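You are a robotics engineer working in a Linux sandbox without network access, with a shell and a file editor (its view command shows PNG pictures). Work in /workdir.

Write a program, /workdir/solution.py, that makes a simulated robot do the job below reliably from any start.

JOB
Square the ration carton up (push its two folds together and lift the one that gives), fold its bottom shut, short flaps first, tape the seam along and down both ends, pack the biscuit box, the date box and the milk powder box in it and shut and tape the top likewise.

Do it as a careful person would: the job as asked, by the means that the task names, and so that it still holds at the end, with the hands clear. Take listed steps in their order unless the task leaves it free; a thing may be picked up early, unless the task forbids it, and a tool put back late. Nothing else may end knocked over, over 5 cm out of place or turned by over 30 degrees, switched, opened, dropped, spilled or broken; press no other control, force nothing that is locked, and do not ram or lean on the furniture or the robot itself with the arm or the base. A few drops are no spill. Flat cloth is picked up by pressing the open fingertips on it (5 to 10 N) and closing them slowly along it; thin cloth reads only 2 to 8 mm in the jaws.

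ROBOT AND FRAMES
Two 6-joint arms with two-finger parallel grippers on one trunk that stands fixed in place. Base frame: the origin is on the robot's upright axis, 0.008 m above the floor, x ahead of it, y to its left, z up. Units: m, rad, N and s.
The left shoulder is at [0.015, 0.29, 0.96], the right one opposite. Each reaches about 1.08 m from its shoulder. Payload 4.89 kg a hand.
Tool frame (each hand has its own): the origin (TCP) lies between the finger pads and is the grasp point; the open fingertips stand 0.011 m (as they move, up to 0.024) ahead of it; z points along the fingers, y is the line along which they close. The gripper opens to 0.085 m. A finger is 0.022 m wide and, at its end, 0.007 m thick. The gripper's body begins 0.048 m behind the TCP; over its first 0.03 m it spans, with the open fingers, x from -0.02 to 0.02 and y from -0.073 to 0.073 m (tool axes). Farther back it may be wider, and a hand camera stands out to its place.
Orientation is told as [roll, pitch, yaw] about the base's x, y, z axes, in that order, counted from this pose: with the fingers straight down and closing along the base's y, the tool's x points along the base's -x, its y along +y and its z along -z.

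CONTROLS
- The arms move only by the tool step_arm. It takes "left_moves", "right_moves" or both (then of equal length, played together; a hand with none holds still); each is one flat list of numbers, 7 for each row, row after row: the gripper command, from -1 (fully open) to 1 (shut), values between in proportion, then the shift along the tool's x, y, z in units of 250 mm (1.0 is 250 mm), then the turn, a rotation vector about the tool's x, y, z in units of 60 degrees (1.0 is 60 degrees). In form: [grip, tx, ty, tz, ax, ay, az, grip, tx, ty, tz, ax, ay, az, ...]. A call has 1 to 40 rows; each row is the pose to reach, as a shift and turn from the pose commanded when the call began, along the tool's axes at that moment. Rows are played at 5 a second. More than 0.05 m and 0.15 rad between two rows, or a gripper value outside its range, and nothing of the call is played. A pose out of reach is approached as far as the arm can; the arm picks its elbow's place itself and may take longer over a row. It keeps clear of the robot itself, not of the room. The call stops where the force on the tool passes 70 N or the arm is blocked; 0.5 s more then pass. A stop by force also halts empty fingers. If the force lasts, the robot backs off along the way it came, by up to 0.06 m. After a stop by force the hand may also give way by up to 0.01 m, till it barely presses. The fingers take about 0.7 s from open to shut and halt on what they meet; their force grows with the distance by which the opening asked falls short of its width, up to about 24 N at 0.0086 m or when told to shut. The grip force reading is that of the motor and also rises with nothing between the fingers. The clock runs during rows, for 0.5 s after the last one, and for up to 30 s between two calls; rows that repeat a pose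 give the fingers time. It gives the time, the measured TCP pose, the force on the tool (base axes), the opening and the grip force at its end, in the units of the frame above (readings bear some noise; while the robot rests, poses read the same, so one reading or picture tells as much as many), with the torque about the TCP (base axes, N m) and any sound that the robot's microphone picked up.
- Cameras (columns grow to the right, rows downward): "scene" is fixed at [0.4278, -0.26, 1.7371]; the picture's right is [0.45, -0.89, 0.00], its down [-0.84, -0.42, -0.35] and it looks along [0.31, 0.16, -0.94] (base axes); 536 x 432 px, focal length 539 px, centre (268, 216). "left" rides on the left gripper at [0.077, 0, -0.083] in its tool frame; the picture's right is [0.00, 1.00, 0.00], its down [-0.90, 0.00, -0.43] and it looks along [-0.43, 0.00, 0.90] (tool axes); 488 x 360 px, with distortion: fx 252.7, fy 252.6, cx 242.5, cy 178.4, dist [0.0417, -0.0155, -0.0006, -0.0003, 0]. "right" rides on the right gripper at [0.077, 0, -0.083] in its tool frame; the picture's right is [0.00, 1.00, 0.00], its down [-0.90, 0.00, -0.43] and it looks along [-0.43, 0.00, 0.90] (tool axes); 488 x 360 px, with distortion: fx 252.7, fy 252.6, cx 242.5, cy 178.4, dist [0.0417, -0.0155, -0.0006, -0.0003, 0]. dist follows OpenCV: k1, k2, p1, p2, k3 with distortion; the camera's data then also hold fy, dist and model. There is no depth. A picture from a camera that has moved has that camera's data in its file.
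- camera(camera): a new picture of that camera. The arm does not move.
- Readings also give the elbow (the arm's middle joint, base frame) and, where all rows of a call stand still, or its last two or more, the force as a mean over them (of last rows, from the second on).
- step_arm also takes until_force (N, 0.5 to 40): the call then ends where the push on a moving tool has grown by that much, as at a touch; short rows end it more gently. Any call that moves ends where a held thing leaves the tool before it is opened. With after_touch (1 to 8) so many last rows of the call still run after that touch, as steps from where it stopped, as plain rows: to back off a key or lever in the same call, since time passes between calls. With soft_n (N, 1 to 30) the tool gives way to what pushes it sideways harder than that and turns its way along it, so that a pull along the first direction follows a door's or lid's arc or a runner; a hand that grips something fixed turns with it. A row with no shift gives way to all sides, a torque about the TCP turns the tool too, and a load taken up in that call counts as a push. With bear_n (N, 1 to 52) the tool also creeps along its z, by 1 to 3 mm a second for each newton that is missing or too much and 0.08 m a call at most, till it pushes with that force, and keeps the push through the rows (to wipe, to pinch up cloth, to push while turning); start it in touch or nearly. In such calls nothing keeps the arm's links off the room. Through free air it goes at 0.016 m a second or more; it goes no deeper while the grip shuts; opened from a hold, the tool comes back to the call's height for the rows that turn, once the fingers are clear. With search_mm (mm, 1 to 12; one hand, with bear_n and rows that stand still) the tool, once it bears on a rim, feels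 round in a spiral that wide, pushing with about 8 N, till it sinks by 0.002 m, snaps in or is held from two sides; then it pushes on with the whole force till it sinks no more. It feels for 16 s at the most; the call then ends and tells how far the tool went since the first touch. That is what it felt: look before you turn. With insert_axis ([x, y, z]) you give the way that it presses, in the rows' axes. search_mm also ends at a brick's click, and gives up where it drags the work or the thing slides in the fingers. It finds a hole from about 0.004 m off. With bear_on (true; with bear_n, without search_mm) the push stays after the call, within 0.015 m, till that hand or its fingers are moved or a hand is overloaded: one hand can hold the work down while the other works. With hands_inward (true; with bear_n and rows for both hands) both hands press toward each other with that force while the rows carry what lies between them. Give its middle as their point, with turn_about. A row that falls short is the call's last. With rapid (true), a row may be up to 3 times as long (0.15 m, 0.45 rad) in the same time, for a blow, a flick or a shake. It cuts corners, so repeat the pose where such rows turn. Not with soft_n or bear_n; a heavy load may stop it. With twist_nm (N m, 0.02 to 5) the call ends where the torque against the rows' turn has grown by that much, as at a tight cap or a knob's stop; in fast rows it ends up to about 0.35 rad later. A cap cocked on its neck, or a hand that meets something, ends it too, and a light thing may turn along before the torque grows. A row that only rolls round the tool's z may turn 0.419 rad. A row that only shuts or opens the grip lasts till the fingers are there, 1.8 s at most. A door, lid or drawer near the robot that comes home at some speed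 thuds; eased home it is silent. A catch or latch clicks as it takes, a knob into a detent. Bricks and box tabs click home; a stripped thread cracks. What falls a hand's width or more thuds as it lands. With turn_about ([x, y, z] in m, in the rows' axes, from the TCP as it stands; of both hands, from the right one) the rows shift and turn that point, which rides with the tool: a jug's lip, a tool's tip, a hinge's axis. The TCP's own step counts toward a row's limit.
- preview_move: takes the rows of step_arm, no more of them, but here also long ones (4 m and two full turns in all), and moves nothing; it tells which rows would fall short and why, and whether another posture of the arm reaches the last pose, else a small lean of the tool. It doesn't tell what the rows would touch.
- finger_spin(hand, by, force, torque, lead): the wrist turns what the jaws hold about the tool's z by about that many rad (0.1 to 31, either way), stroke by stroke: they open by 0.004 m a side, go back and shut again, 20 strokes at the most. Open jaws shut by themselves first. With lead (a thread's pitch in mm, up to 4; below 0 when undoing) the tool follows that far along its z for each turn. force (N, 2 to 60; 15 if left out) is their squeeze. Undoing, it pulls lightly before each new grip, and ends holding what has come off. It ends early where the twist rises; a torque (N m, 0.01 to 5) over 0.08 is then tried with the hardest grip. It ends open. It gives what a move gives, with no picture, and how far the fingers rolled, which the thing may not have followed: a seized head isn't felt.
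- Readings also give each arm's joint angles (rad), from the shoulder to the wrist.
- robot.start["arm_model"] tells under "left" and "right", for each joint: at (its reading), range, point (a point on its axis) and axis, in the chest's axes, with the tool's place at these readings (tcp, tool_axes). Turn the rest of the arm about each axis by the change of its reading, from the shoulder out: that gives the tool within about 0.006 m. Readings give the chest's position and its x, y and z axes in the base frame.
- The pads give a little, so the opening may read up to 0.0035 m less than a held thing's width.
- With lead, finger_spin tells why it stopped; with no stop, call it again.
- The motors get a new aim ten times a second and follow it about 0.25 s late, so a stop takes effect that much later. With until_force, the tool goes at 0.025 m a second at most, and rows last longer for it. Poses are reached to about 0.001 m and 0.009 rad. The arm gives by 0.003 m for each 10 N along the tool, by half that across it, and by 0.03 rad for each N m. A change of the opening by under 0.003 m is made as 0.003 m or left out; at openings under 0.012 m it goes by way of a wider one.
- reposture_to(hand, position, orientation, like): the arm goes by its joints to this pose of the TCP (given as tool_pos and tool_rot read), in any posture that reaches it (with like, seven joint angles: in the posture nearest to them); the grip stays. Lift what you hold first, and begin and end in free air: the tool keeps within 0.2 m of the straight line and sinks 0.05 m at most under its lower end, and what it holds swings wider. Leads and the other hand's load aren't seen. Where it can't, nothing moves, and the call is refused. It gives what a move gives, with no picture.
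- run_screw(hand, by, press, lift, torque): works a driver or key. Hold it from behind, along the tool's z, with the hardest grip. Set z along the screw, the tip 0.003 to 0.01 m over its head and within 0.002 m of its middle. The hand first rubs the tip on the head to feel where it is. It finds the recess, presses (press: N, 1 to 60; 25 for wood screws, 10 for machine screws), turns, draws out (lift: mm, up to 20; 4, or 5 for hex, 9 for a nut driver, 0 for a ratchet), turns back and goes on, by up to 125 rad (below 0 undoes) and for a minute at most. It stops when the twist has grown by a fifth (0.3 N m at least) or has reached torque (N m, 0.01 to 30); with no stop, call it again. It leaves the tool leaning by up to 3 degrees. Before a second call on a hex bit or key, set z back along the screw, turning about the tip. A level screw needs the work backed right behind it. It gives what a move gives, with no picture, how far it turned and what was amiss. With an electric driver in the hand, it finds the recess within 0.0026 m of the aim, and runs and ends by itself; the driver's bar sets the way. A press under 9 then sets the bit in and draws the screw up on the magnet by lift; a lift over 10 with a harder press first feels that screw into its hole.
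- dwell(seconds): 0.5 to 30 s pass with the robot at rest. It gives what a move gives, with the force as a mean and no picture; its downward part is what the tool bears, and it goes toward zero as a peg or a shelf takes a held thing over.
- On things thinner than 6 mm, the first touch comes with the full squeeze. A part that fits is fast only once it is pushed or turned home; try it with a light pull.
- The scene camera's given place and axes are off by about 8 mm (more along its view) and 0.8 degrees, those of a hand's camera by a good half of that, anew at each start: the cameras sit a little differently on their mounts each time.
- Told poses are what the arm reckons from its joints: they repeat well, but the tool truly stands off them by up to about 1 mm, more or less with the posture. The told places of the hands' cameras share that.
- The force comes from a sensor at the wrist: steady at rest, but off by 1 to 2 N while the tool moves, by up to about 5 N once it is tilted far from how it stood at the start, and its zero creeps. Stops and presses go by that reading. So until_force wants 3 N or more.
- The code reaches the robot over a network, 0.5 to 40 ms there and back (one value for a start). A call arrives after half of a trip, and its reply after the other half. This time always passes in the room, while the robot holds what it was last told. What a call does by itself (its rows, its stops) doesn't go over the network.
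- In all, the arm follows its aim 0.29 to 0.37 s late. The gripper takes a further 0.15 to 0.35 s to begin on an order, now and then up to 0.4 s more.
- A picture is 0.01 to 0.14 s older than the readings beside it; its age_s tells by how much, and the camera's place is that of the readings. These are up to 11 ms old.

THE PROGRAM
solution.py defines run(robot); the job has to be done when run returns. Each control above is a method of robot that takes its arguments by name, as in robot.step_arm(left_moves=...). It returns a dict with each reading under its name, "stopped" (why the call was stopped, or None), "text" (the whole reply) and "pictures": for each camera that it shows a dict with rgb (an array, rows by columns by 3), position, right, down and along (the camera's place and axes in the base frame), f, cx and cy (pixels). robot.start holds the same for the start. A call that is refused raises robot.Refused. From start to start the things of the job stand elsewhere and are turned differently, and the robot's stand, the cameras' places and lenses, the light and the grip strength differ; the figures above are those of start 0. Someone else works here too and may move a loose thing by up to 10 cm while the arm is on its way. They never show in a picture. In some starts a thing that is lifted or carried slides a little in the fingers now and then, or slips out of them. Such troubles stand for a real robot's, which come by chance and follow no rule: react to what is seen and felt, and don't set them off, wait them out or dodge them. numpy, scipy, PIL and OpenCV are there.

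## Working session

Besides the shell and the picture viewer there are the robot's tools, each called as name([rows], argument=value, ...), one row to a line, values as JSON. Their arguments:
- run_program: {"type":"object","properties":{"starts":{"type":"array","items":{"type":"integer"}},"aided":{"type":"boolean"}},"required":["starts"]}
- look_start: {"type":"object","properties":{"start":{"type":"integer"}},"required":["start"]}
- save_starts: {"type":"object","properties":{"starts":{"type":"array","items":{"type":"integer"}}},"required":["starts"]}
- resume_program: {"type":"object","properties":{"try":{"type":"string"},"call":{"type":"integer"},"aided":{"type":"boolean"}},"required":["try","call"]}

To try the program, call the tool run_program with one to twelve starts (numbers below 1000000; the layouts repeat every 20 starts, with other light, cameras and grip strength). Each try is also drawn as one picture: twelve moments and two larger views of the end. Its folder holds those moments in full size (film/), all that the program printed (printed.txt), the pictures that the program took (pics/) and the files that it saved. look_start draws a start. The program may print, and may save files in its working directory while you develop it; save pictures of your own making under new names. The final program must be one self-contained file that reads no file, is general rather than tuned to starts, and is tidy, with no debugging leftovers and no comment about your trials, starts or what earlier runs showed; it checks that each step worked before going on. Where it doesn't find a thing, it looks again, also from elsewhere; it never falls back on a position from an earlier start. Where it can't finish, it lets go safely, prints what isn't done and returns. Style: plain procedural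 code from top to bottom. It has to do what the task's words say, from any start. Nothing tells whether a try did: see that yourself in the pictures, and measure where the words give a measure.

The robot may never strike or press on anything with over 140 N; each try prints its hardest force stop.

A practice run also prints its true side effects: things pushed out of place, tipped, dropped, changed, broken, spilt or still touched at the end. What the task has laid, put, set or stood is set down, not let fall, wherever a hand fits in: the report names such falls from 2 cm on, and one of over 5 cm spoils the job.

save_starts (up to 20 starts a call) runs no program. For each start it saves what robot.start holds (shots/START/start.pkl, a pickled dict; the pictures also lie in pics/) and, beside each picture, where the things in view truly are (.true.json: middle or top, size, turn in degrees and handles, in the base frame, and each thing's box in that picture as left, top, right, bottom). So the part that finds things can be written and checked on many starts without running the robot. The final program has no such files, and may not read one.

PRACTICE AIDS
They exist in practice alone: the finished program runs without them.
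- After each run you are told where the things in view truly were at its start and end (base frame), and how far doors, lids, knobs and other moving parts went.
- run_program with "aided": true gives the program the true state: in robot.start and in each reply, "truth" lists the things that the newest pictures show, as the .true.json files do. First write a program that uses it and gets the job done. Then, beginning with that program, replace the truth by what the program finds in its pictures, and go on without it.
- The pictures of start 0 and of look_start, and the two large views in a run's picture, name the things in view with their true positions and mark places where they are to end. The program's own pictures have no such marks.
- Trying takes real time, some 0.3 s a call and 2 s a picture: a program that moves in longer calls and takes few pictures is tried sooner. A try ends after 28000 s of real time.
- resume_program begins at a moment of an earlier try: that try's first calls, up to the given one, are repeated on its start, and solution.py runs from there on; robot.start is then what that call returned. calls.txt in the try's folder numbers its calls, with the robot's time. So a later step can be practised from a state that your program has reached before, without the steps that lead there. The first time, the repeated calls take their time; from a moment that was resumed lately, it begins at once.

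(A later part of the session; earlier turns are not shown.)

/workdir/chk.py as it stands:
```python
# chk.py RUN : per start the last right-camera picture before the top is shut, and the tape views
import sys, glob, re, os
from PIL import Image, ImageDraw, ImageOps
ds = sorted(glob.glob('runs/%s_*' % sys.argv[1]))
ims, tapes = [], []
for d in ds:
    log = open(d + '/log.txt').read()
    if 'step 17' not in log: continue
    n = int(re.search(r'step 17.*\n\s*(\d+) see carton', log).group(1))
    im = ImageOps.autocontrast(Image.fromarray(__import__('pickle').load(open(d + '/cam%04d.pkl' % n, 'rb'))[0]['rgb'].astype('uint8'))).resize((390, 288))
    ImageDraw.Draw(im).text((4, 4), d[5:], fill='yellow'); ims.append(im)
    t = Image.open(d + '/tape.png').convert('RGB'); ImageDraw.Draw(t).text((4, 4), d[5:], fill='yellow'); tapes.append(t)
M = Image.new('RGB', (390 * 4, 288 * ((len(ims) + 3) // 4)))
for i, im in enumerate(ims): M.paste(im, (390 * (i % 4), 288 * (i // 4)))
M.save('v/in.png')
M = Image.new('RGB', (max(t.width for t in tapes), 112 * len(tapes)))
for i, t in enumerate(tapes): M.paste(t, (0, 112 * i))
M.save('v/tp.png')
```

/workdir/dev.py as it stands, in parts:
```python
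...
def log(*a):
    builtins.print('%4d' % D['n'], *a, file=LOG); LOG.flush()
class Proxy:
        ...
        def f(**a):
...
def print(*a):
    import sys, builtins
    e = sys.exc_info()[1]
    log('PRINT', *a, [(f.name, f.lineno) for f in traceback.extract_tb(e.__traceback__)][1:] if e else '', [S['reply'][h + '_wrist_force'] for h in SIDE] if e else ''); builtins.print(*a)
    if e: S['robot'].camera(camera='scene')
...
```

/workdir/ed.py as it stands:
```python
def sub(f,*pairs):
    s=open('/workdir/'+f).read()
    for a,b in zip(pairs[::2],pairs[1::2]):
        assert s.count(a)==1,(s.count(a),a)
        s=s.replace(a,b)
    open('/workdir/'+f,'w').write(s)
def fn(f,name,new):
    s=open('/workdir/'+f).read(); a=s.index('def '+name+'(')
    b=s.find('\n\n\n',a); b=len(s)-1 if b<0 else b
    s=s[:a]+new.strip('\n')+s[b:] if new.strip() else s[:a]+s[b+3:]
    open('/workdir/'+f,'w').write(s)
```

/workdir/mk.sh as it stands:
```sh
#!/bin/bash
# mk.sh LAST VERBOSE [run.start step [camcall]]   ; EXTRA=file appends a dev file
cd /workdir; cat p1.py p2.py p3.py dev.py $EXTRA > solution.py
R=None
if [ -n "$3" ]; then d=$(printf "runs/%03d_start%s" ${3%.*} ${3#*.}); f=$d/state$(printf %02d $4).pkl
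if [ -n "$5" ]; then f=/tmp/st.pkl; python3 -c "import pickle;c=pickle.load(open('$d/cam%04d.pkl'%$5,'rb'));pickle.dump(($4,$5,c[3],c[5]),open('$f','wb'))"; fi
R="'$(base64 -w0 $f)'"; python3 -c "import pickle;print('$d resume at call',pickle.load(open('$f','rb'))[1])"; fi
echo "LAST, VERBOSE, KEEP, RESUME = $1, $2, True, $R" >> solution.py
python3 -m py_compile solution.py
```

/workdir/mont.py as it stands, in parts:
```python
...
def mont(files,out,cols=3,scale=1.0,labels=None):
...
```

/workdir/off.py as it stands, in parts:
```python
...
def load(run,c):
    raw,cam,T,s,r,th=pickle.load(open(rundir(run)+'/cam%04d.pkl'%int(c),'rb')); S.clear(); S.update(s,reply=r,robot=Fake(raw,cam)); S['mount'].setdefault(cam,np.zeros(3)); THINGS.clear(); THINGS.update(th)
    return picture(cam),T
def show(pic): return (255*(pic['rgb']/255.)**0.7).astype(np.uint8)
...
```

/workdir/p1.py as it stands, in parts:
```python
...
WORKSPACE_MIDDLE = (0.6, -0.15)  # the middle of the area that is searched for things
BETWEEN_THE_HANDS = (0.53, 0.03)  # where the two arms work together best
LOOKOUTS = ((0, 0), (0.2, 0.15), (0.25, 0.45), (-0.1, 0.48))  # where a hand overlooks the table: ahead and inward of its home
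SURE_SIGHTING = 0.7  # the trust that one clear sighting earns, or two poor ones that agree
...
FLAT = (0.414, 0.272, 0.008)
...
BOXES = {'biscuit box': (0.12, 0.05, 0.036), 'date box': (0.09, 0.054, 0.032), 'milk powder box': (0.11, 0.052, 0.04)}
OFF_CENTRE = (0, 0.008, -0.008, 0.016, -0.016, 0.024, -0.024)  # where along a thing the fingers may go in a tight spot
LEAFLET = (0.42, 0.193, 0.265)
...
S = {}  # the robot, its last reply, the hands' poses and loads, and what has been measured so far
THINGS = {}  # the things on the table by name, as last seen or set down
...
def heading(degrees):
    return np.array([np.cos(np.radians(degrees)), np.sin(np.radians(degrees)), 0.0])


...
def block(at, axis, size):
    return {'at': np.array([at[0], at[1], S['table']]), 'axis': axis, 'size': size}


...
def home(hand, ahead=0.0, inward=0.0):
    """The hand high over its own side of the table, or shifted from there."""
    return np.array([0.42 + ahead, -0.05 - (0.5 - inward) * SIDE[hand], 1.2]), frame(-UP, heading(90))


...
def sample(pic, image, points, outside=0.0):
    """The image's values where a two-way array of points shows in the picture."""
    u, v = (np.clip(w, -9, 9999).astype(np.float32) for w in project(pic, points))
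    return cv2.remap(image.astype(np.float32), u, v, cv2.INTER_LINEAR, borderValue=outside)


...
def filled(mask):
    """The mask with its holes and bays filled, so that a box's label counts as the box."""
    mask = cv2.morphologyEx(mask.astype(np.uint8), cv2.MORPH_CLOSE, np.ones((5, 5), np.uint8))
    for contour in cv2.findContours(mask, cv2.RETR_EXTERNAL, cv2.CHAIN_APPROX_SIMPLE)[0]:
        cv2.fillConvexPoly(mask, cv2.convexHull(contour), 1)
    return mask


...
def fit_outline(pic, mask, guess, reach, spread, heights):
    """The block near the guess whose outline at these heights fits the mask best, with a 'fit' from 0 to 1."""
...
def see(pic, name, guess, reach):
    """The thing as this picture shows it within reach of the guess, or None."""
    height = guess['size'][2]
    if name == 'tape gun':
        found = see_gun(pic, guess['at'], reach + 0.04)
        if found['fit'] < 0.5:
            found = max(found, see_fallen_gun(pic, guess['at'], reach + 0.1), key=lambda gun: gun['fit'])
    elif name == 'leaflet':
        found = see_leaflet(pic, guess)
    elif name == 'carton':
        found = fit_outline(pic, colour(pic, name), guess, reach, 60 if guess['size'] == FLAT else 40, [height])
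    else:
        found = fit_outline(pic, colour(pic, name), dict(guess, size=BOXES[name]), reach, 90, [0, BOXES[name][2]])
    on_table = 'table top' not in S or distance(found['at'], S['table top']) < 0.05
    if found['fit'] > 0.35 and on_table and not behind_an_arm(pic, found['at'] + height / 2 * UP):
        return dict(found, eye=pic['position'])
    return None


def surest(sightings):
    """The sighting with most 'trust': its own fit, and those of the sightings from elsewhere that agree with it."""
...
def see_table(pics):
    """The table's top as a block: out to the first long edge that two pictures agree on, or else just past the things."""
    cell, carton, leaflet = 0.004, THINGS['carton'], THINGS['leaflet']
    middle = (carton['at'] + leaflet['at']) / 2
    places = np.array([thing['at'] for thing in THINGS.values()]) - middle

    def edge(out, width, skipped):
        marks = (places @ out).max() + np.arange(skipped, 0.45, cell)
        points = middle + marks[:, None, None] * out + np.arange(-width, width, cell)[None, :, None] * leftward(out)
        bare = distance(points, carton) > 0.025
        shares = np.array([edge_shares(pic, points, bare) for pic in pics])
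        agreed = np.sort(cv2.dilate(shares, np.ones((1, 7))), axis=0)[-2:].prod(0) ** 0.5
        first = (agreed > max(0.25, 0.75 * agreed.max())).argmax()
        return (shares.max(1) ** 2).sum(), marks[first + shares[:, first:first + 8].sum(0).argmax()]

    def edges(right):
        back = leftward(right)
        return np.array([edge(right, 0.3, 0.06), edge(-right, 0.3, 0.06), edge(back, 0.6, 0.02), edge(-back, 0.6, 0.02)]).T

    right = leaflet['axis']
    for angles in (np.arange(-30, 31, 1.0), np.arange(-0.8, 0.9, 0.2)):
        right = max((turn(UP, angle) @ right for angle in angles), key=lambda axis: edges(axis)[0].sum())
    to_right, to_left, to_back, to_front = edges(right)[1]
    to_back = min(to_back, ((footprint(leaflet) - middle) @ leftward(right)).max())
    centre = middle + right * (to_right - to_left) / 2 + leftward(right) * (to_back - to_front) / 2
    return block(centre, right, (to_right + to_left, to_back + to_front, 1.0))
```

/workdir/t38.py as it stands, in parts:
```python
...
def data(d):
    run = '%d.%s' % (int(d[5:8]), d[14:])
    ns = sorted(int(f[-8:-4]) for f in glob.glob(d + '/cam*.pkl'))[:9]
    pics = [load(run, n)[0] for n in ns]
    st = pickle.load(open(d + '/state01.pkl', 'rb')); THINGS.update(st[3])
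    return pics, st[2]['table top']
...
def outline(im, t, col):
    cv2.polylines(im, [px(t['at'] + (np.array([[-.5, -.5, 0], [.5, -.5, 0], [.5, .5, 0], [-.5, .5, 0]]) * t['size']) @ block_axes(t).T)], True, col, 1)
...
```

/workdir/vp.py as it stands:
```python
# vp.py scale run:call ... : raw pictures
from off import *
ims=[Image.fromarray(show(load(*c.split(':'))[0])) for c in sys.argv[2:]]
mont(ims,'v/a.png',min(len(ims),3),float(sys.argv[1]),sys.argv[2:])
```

View /workdir/v/a.png

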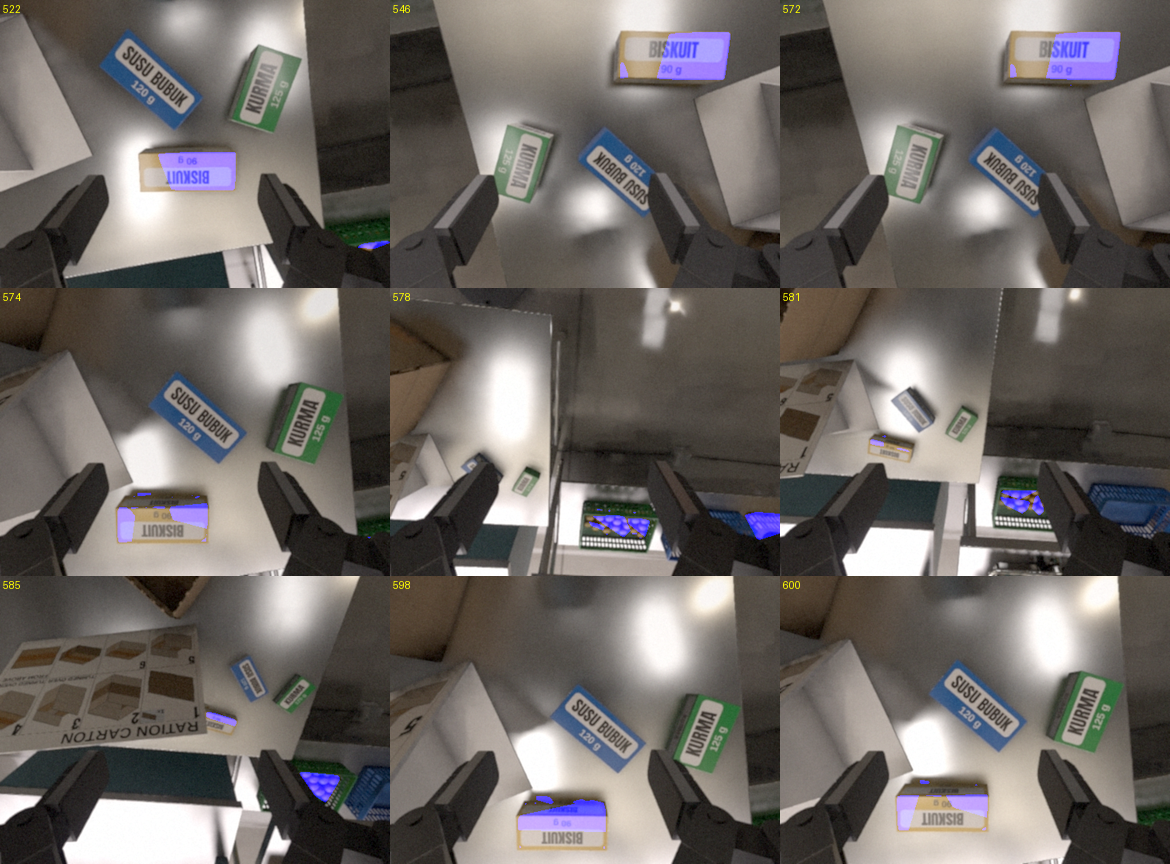

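```bash
cd /workdir && cat > e.py <<'EOF'
from ed import *
fn('p1.py', 'colour', '''
def colour(pic, name, depth=1.0):
    """Where the picture has a thing's colour, from 0 to 1. Glare takes depth out of a box's colour."""
    a, b = pic['tint'][..., 0] / depth, pic['tint'][..., 1] / depth
    if name == 'carton':
        return np.clip((a + b - 0.16) / 0.2, 0, 1) * ((b < 2.8 * a) & (b > 0.6 * a))
    if name == 'tape gun':
        return (a > 0.25) & (b < 0.45 * a)
    return filled({'biscuit box': (b > 0.42) & (b > (1 + 2 * depth) * abs(a)), 'date box': (a < -0.15) & (b > 0.1),
                   'milk powder box': (a < -0.12) & (b < -0.2) & (b < 0.45 * a - 0.1)}[name])
''')
EOF
python3 e.py; cat > t40.py <<'EOF'
from off import *
import re
# close looks
rows = []
for d in sorted(glob.glob('runs/079*') + glob.glob('runs/083*')):
    run = '%d.%s' % (int(d[5:8]), d[14:]); txt = open(d + '/log.txt').read(); txt = txt[txt.index('=== step 4'):]
    for m in re.finditer(r'(\d+) see (\w+ box|milk powder box) (.*)', txt):
        pic, _ = load(run, int(m[1])); name = m[2]
        if pic['camera'] == 'scene': continue
        F = [fit_outline(pic, colour(pic, name, k), dict(THINGS[name], size=BOXES[name]), 0.15, 90, [0, BOXES[name][2]]) for k in (1, 0.7, 0.5)]
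        rows.append((run, m[1], name[:4], [round(float(f['fit']), 2) for f in F], [round(float(1000 * np.linalg.norm(f['at'] - F[0]['at']))) for f in F[1:]]))
A = np.array([r[3] for r in rows]); print(len(rows), A.mean(0), (A > 0.52).mean(0), (A.max(1) > 0.52).mean())
k = 0
for r in rows:
    if r[3][0] < 0.6 or (max(r[3][1:]) > r[3][0] and max(r[4]) > 2):
        k += r[0] == '83.93'
        if r[0] != '83.93' or k < 16: print(*r)
EOF
python3 t40.py
```

```text
348 [0.674 0.71  0.7  ] [0.79  0.833 0.793] 0.9166666666666666
79.67 53 bisc [0.58, 0.69, 0.68] [0, 1]
79.68 453 bisc [0.56, 0.83, 0.83] [1, 1]
79.79 90 bisc [0.24, 0.25, 0.25] [1, 1]
79.79 92 bisc [0.25, 0.25, 0.23] [0, 49]
79.79 485 bisc [0.49, 0.58, 0.64] [0, 1]
79.79 487 bisc [0.42, 0.51, 0.58] [3, 2]
79.79 489 bisc [0.51, 0.56, 0.67] [1, 1]
79.81 467 milk [0.83, 0.84, 0.43] [0, 102]
83.101 600 milk [0.83, 0.84, 0.51] [0, 17]
83.109 110 milk [0.82, 0.83, 0.42] [2, 35]
83.93 522 bisc [0.58, 0.67, 0.74] [1, 2]
83.93 544 bisc [0.06, 0.22, 0.56] [4, 17]
83.93 546 bisc [0.3, 0.55, 0.79] [50, 47]
83.93 551 bisc [0.0, 0.0, 0.0] [0, 0]
83.93 554 bisc [0.02, 0.31, 0.77] [55, 77]
83.93 558 bisc [0.16, 0.24, 0.56] [5, 38]
83.93 562 bisc [0.0, 0.04, 0.23] [252, 230]
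83.93 570 bisc [0.05, 0.13, 0.55] [31, 33]
83.93 572 bisc [0.46, 0.54, 0.79] [3, 4]
83.93 574 bisc [0.16, 0.8, 0.8] [132, 132]
83.93 578 bisc [0.0, 0.0, 0.0] [0, 0]
83.93 581 bisc [0.02, 0.11, 0.67] [77, 81]
83.93 585 bisc [0.16, 0.25, 0.56] [43, 37]
83.93 589 bisc [0.0, 0.04, 0.21] [168, 153]
83.93 598 bisc [0.29, 0.78, 0.77] [9, 9]
83.99 141 bisc [0.2, 0.44, 0.73] [15, 12]
83.99 143 bisc [0.58, 0.64, 0.72] [1, 2]
83.99 145 bisc [0.82, 0.82, 0.83] [2, 3]
```

```bash
cd /workdir && cat > e.py <<'EOF'
from ed import *
sub('p1.py', '''        found = fit_outline(pic, colour(pic, name), dict(guess, size=BOXES[name]), reach, 90, [0, BOXES[name][2]])
''', '''        found = max((fit_outline(pic, colour(pic, name, depth), dict(guess, size=BOXES[name]), reach, 90, [0, BOXES[name][2]])
                     for depth in (1.0, 0.5)), key=lambda box: box['fit'])
''')
EOF
python3 e.py; cat > t41.py <<'EOF'
from t38 import *
for d in sorted(glob.glob('runs/082*')):
    pics, _ = data(d); T = dict(THINGS); S.pop('table top', None); S.update(left=home('left'), right=home('right')); out = []
    for name in BOXES:
        L = [see(p, name, block(WORKSPACE_MIDDLE, heading(-90), FLAT), 0.7) for p in pics]; f = surest(L)
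        bad = [s for s in L if s and np.linalg.norm(s['at'] - T[name]['at']) > 0.05]
        out.append('%s %.1f>%.1f d%.0f bad%s %.1f' % (name[:4], T[name]['trust'], f['trust'], 1000 * np.linalg.norm(f['at'] - T[name]['at']), [(round(float(s['fit']), 2), *s['at'][:2].round(2).tolist()) for s in bad], surest(bad)['trust']))
    print(d[14:], ' | '.join(out))
EOF
python3 t41.py; python3 vp.py 0.8 79.79:90 79.79:92 79.79:487; grep -B12 -A6 "missed the milk" runs/083_start109/log.txt | cut -c1-150; grep -B6 -A3 "pose was out" runs/083_start108/log.txt | cut -c1-250
```

```text
38 bisc 2.1>2.2 d6 bad[(0.38, 1.01, -0.12)] 0.4 | date 3.3>3.3 d1 bad[] 0.0 | milk 1.8>2.6 d16 bad[(0.57, 0.06, -0.25)] 0.6
41 bisc 2.6>2.6 d0 bad[(0.55, 1.1, 0.35), (0.6, 1.12, 0.2), (0.54, 1.09, 0.09), (0.41, 1.13, 0.14)] 0.6 | date 2.5>2.5 d0 bad[(0.45, 0.93, 0.39), (0.36, 0.98, 0.32), (0.44, 1.14, 0.14), (0.42, 1.17, 0.18), (0.48, 1.16, 0.14)] 1.2 | milk 4.0>5.8 d0 bad[] 0.0
44 bisc 2.1>2.4 d5 bad[(0.46, 1.02, 0.41), (0.41, 1.02, 0.39)] 0.8 | date 3.0>3.0 d0 bad[(0.45, 0.98, 0.34), (0.58, 0.96, 0.43)] 0.6 | milk 3.6>4.0 d0 bad[] 0.0
46 bisc 2.0>2.5 d0 bad[] 0.0 | date 4.0>4.9 d0 bad[] 0.0 | milk 3.3>3.4 d5 bad[(0.46, 0.7, -0.53), (0.63, 1.12, -0.01), (0.5, 1.08, -0.17)] 0.6
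55 bisc 3.3>3.3 d0 bad[(0.49, 0.61, -0.17)] 0.5 | date 2.6>2.6 d0 bad[(0.63, 0.94, 0.44), (0.48, 1.06, 0.39)] 0.6 | milk 4.3>4.4 d0 bad[(0.43, 1.02, -0.37), (0.36, 0.63, 0.01)] 0.4
60 bisc 1.8>3.4 d1 bad[] 0.0 | date 3.7>5.3 d0 bad[] 0.0 | milk 4.2>4.9 d10 bad[(0.45, 0.73, -0.47), (0.57, 0.53, -0.22)] 0.6
63 bisc 1.5>2.2 d0 bad[(0.41, 0.93, 0.47), (0.46, 0.94, 0.42), (0.74, 0.79, 0.5)] 0.7 | date 2.9>3.2 d0 bad[(0.59, 0.9, 0.41), (0.61, 0.88, 0.41)] 0.6 | milk 4.1>3.5 d1 bad[(0.54, 0.21, 0.18), (0.45, 0.57, -0.65), (0.45, 0.54, -0.51), (0.45, 0.37, -0.26)] 0.5
65 bisc 2.6>2.8 d0 bad[(0.45, 0.96, 0.45), (0.47, 1.0, 0.44)] 0.9 | date 2.9>2.9 d0 bad[(0.59, 0.92, 0.39), (0.62, 0.92, 0.42)] 1.1 | milk 3.5>3.9 d1 bad[(0.58, 0.92, -0.48), (0.49, 0.77, -0.5), (0.65, 0.88, -0.34)] 0.6
66 bisc 2.6>4.3 d17 bad[(0.38, 0.62, 0.15)] 0.4 | date 4.5>5.7 d23 bad[(0.4, 0.73, 0.03)] 0.4 | milk 3.4>4.8 d28 bad[(0.4, 0.9, 0.08)] 0.4
82 bisc 2.0>2.8 d11 bad[] 0.0 | date 4.5>4.5 d0 bad[] 0.0 | milk 4.6>4.9 d2 bad[] 0.0
84 bisc 2.0>2.3 d5 bad[(0.46, 1.02, 0.4), (0.41, 1.03, 0.38)] 0.8 | date 3.4>3.4 d0 bad[(0.59, 0.95, 0.41)] 0.6 | milk 3.5>3.5 d0 bad[(0.56, 0.24, 0.14), (0.62, 0.4, -0.65), (0.53, 0.59, -0.51)] 0.6
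93 bisc 1.7>2.1 d10 bad[(0.47, 1.07, 0.22), (0.5, 1.08, 0.36)] 0.5 | date 2.2>2.2 d0 bad[(0.4, 0.99, 0.42), (0.47, 1.0, 0.36), (0.42, 1.17, 0.21), (0.43, 1.0, 0.3)] 0.5 | milk 1.9>2.9 d14 bad[] 0.0
 101 === step 5 square_up t=292
 103 see carton [ 0.6   -0.218]  -102 h0.008 fit 0.79  
 106 see biscuit box [0.488 0.112]  -80 h0.036 fit 0.82  tilt None
 106 see date box [0.61  0.092]  -134 h0.032 fit 0.75  tilt None
 106 see milk powder box [0.773 0.101]  -9 h0.040 fit 0.80  tilt None
 108 see milk powder box [0.774 0.101]  -9 h0.040 fit 0.83  tilt None
 110 see milk powder box [0.775 0.101]  -10 h0.040 fit 0.82  tilt None
 113 grip {'left': np.float64(0.048999999999999995)} [(0.0493, 0.1)]
 114 grip {'left': np.float64(0.04599999999999999)} [(0.0465, 0.0)]
 115 grip {'left': np.float64(0.04299999999999999)} [(0.0431, 0.0)]
 116 grip {'left': np.float64(0.03999999999999999)} [(0.04, 0.0)]
 117 grip {'left': np.float64(0.036999999999999984)} [(0.0372, 0.1)]
 117 PRINT Trying again, since the fingers missed the milk powder box [('park_box', 1189), ('pick_box', 1154)] [[-0.1, 0.3, 0.7], [-0.1, 0.1, -0.2]]
 119 grip {'left': 0.049199999999999994} [(0.0493, 0.0)]
 124 see milk powder box [0.862 0.086]  -9 h0.040 fit 0.83  tilt None
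 126 see milk powder box [0.864 0.086]  -9 h0.040 fit 0.83  tilt None
 128 see milk powder box [0.863 0.085]  -9 h0.040 fit 0.83  tilt None
 131 grip {'left': np.float64(0.048999999999999995)} [(0.0512, 6.3)]
 136 grip {'left': np.float64(0.061)} [(0.0611, 0.0)]
 717 see tape gun [ 0.729 -0.805] heel90 -50 h0.130 fit 0.89  tilt None
 719 see tape gun [ 0.727 -0.808] heel90 -51 h0.130 fit 0.80  tilt None
 719 pick gun (0, 48, 0) heel 90
 723 grip {'right': 0.0} [(0.054, 27.8)]
 727 grip {'right': 0.08499999999999999} [(0.0851, 0.1)]
 728 REACH ['right hand out of reach, approached as far as the arm can: row 3 (row 3: joint 6 at its end (1 is at the shoulder); short by 0.017 m and 0.017 rad)']
 728 PRINT Trying again, since a pose was out of reach [('put_gun_back', 1309), ('set_gun_down', 1291), ('move', 316), ('play', 293), ('require', 250)] [[-0.1, 0.6, 0.1], [-0.6, 0.7, -4.8]]
 730 grip {'left': 0.0742} [(0.0747, 0.0)]
 731 REACH ['right hand out of reach, approached as far as the arm can: row 3 (row 3: joint 6 at its end (1 is at the shoulder); short by 0.011 m and 0.017 rad)']
 736 see tape gun [ 0.71  -0.594] heel180 -22 h0.065 fit 0.97  tilt None
```

View /workdir/v/a.png

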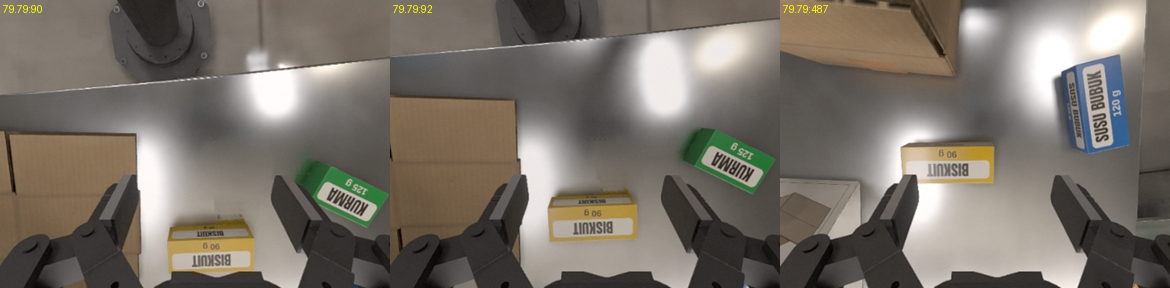

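```bash
cd /workdir && cat > e.py <<'EOF'
from ed import *
sub('p1.py', "for depth in (1.0, 0.5)), key", "for depth in (1.0, PALEST[name])), key",
"OFF_CENTRE =", "PALEST = {'biscuit box': 0.5, 'date box': 0.65, 'milk powder box': 0.8}  # the depth of colour that counts as a box in glare\nOFF_CENTRE =")
EOF
python3 e.py; python3 t41.py | grep -o "| milk.*"; cat > t42.py <<'EOF'
from t38 import *
import re
def data3(d, k=3):
    run = '%d.%s' % (int(d[5:8]), d[14:]); a, b = (pickle.load(open(d + '/state%02d.pkl' % i, 'rb')) for i in (k, k + 1))
    ns = [n for n in sorted(int(f[-8:-4]) for f in glob.glob(d + '/cam*.pkl')) if n > a[1]][:9]
    pics = [load(run, n)[0] for n in ns]; THINGS.update(b[3]); return pics
if __name__ == '__main__':
    ims = []
    for s in (99, 101):
        pics = data3('runs/083_start%d' % s); t = see_table(pics)
        for p in [pics[i] for i in (0, 5, 6, 7, 8)]:
            im = np.ascontiguousarray(sample(p, show(p), G).astype(np.uint8)); outline(im, t, (255, 0, 0)); ims.append(Image.fromarray(im[100:340, 200:400]))
    mont(ims, 'v/a.png', 5, 1.3, list('abcdefghij'))
EOF
python3 t42.py
```

```text
| milk 1.8>2.2 d15 bad[] 0.0
| milk 4.0>4.5 d0 bad[(0.51, 1.18, 0.25)] 0.5
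| milk 3.6>4.1 d5 bad[] 0.0
| milk 3.3>3.4 d3 bad[] 0.0
| milk 4.3>4.4 d0 bad[(0.45, 0.56, -0.65), (0.4, 0.75, -0.51)] 0.4
| milk 4.2>4.7 d9 bad[] 0.0
| milk 4.1>4.8 d20 bad[] 0.0
| milk 3.5>4.0 d0 bad[] 0.0
| milk 3.4>3.9 d0 bad[] 0.0
| milk 4.6>4.8 d8 bad[] 0.0
| milk 3.5>3.6 d0 bad[] 0.0
| milk 1.9>2.6 d18 bad[] 0.0
```

View /workdir/v/a.png

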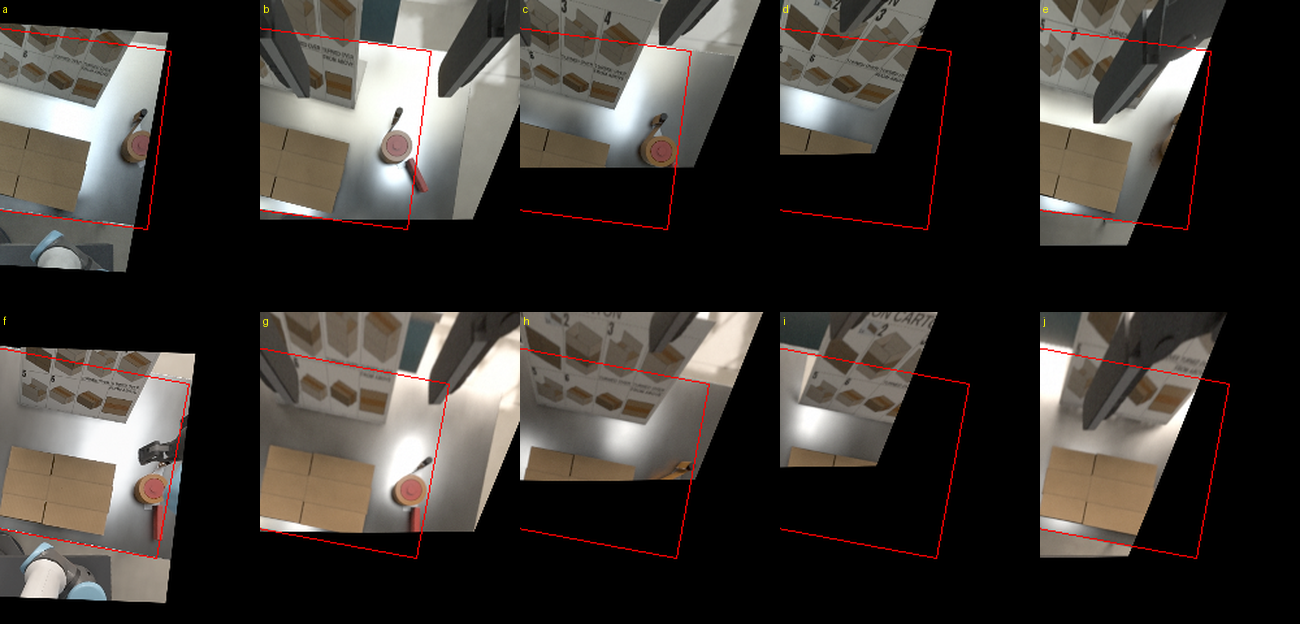

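```bash
cd /workdir && cat > e.py <<'EOF'
from ed import *
sub('p1.py', "LOOKOUTS = ((0, 0), (0.2, 0.15), (0.25, 0.45), (-0.1, 0.48))  # where a hand overlooks the table: ahead and inward of its home",
"LOOKOUTS = ((0, 0), (0.12, -0.03), (0.2, 0.15), (0.25, 0.45), (-0.1, 0.48))  # views of the table: ahead and inward of a hand's home",
'''        agreed = np.sort(cv2.dilate(shares, np.ones((1, 7))), axis=0)[-2:].prod(0) ** 0.5
''', '''        second, best = np.sort(cv2.dilate(shares, np.ones((1, 7))), axis=0)[-2:]
        agreed = np.sqrt(best * np.maximum(second, 0.2))
''', "out to the first long edge that two pictures agree on, or else just past the things.", "out to the first long edge that the pictures agree on, or else just past the things.")
sub('p1.py', "  # views of the table: ahead and inward of a hand's home", "  # ahead and inward of a hand's home")
EOF
python3 e.py; python3 t38.py '082*' 2>/dev/null | cut -c1-90; cat > t43.py <<'EOF'
from t42 import *
for d in sorted(glob.glob('runs/083*')): print(d[14:], f(see_table(data3(d))), '|', f(see_table(data3(d, 0))))
EOF
python3 t43.py; python3 chk.py 83
```

```text
38  -91 L0.65 R0.60 F0.31 B0.37 len 1.26 |  -90 L0.65 R0.60 F0.31 B0.37 len 1.25 leaflet -
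41 -101 L0.37 R0.89 F0.33 B0.36 len 1.26 | -101 L0.38 R0.92 F0.33 B0.36 len 1.29 leaflet -
44  -90 L0.57 R0.69 F0.37 B0.30 len 1.26 |  -91 L0.58 R0.70 F0.38 B0.30 len 1.28 leaflet -
46  -59 L0.54 R0.73 F0.14 B0.54 len 1.27 |  -59 L0.55 R0.73 F0.14 B0.54 len 1.28 leaflet -
55  -80 L0.58 R0.69 F0.27 B0.32 len 1.27 |  -80 L0.58 R0.69 F0.28 B0.32 len 1.28 leaflet -
60  -49 L0.45 R0.80 F0.13 B0.55 len 1.24 |  -49 L0.45 R0.80 F0.13 B0.55 len 1.25 leaflet -
63  -78 L0.55 R0.71 F0.30 B0.35 len 1.26 |  -78 L0.54 R0.71 F0.31 B0.35 len 1.25 leaflet -
65  -85 L0.60 R0.66 F0.34 B0.32 len 1.26 |  -84 L0.59 R0.67 F0.34 B0.32 len 1.26 leaflet -
66 -105 L0.62 R0.64 F0.11 B0.58 len 1.26 | -104 L0.60 R0.64 F0.12 B0.57 len 1.25 leaflet -
82  -56 L0.55 R0.68 F0.12 B0.55 len 1.23 |  -56 L0.57 R0.70 F0.11 B0.55 len 1.26 leaflet -
84  -91 L0.57 R0.69 F0.38 B0.29 len 1.26 |  -91 L0.57 R0.70 F0.37 B0.29 len 1.27 leaflet -
93  -97 L0.50 R0.75 F0.33 B0.26 len 1.24 |  -95 L0.50 R0.75 F0.35 B0.26 len 1.25 leaflet -
100  -50 L0.46 R0.79 F0.14 B0.55 len 1.25 |  -50 L0.45 R0.80 F0.14 B0.54 len 1.25
101 -101 L0.38 R0.88 F0.33 B0.36 len 1.26 | -101 L0.38 R0.88 F0.33 B0.35 len 1.26
102  -56 L0.56 R0.69 F0.11 B0.55 len 1.25 |  -57 L0.56 R0.69 F0.11 B0.55 len 1.25
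103  -78 L0.53 R0.72 F0.31 B0.34 len 1.25 |  -78 L0.53 R0.72 F0.31 B0.34 len 1.25
104  -90 L0.57 R0.70 F0.37 B0.29 len 1.27 |  -90 L0.57 R0.69 F0.37 B0.29 len 1.26
105  -84 L0.60 R0.67 F0.34 B0.32 len 1.27 |  -84 L0.60 R0.67 F0.34 B0.33 len 1.27
106  -59 L0.55 R0.71 F0.14 B0.54 len 1.27 |  -60 L0.56 R0.71 F0.14 B0.55 len 1.27
107 -103 L0.56 R0.69 F0.29 B0.36 len 1.25 | -103 L0.56 R0.69 F0.29 B0.36 len 1.25
108  -86 L0.54 R0.72 F0.23 B0.35 len 1.26 |  -86 L0.54 R0.72 F0.23 B0.36 len 1.26
109  -81 L0.55 R0.72 F0.17 B0.48 len 1.26 |  -81 L0.55 R0.71 F0.17 B0.49 len 1.26
93  -95 L0.51 R0.75 F0.34 B0.26 len 1.26 |  -95 L0.50 R0.75 F0.35 B0.26 len 1.25
99  -98 L0.48 R0.78 F0.30 B0.39 len 1.26 |  -97 L0.47 R0.78 F0.30 B0.38 len 1.25Traceback (most recent call last):
    fh = fp.fileno()
         ^^^^^^^^^
AttributeError: '_idat' object has no attribute 'fileno'

During handling of the above exception, another exception occurred:

Traceback (most recent call last):
  File "/workdir/chk.py", line 15, in <module>
    M.save('v/in.png')
    ~~~~~~^^^^^^^^^^^^
ValueError: cannot write empty image
```

View /workdir/v/tp.png

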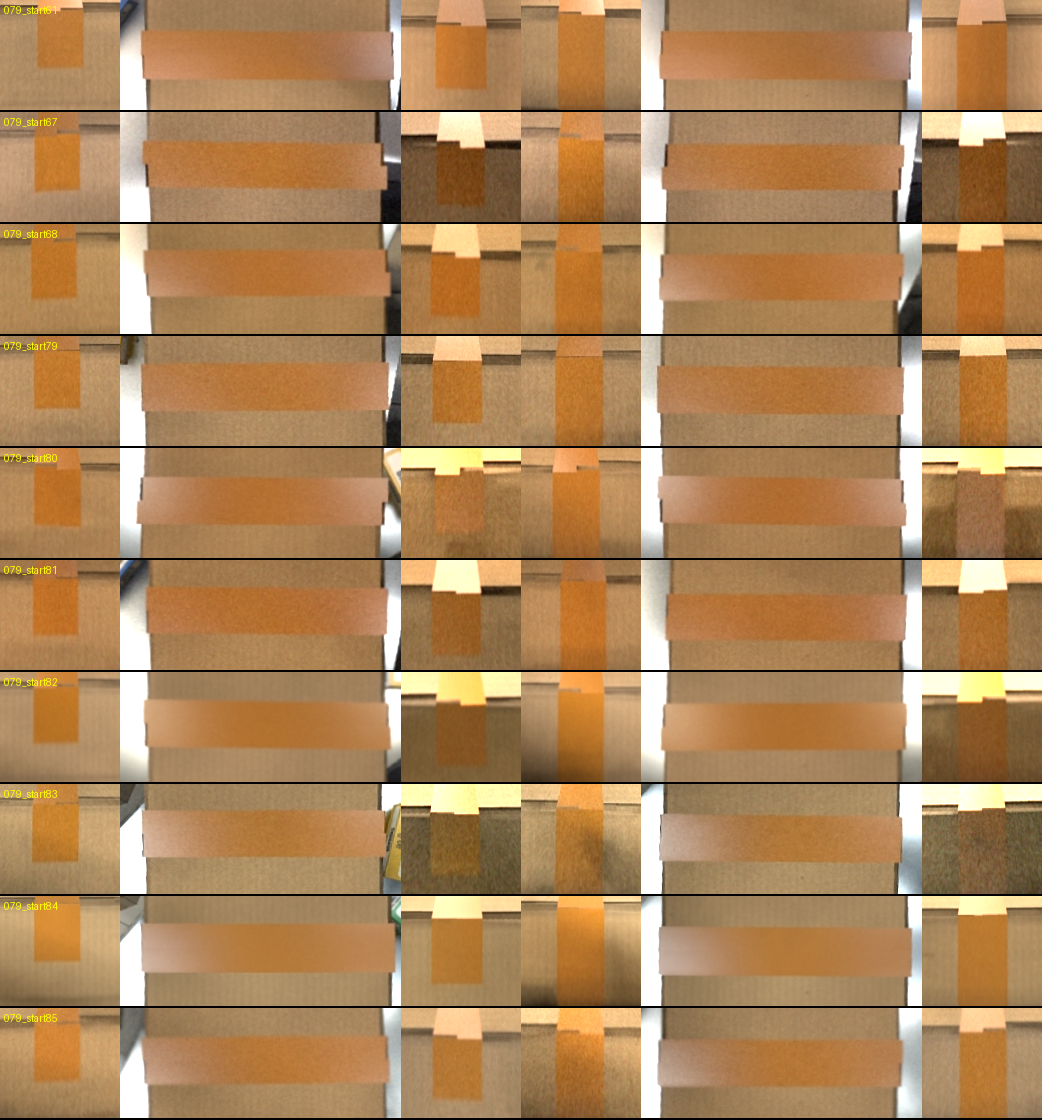

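```bash
cd /workdir && cat chk.py; python3 chk.py 083
```

```text
# chk.py RUN : per start the last right-camera picture before the top is shut, and the tape views
import sys, glob, re, os
from PIL import Image, ImageDraw, ImageOps
ds = sorted(glob.glob('runs/%s_*' % sys.argv[1]))
ims, tapes = [], []
for d in ds:
    log = open(d + '/log.txt').read()
    if 'step 17' not in log: continue
    n = int(re.search(r'step 17.*\n\s*(\d+) see carton', log).group(1))
    im = ImageOps.autocontrast(Image.fromarray(__import__('pickle').load(open(d + '/cam%04d.pkl' % n, 'rb'))[0]['rgb'].astype('uint8'))).resize((390, 288))
    ImageDraw.Draw(im).text((4, 4), d[5:], fill='yellow'); ims.append(im)
    t = Image.open(d + '/tape.png').convert('RGB'); ImageDraw.Draw(t).text((4, 4), d[5:], fill='yellow'); tapes.append(t)
M = Image.new('RGB', (390 * 4, 288 * ((len(ims) + 3) // 4)))
for i, im in enumerate(ims): M.paste(im, (390 * (i % 4), 288 * (i // 4)))
M.save('v/in.png')
M = Image.new('RGB', (max(t.width for t in tapes), 112 * len(tapes)))
for i, t in enumerate(tapes): M.paste(t, (0, 112 * i))
M.save('v/tp.png')
```

View /workdir/v/tp.png

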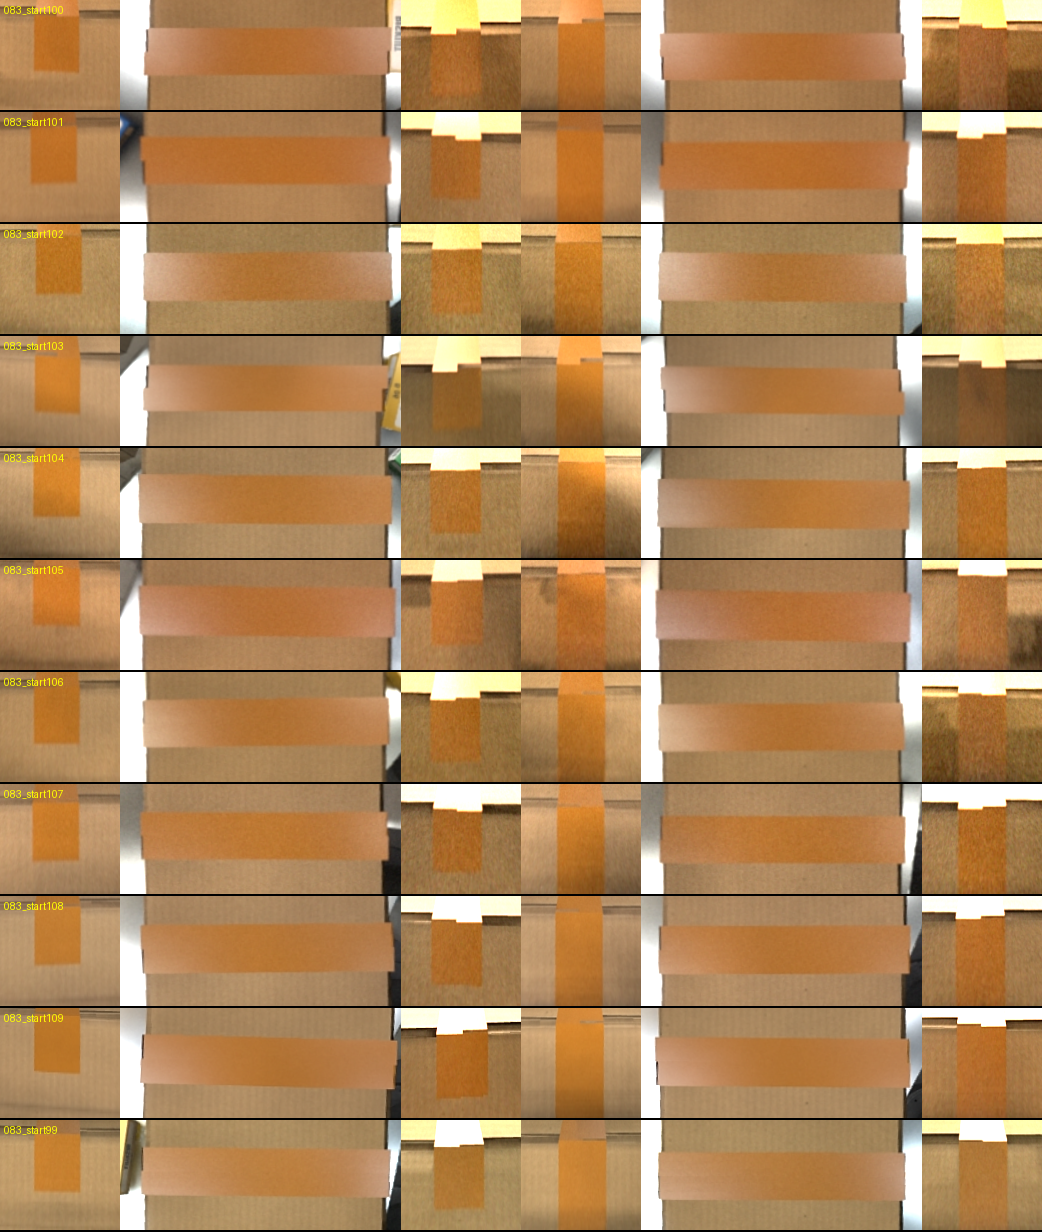

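```bash
cd /workdir && ./mk.sh 99 1 && awk 'length > 130 {print FILENAME": "FNR}' p1.py p2.py p3.py; for i in 1 2 3; do cp p$i.py p$i.bak6; done; df -h /workdir | tail -1
```

```text
/dev/vda        252G   10G   72G  13% /
```

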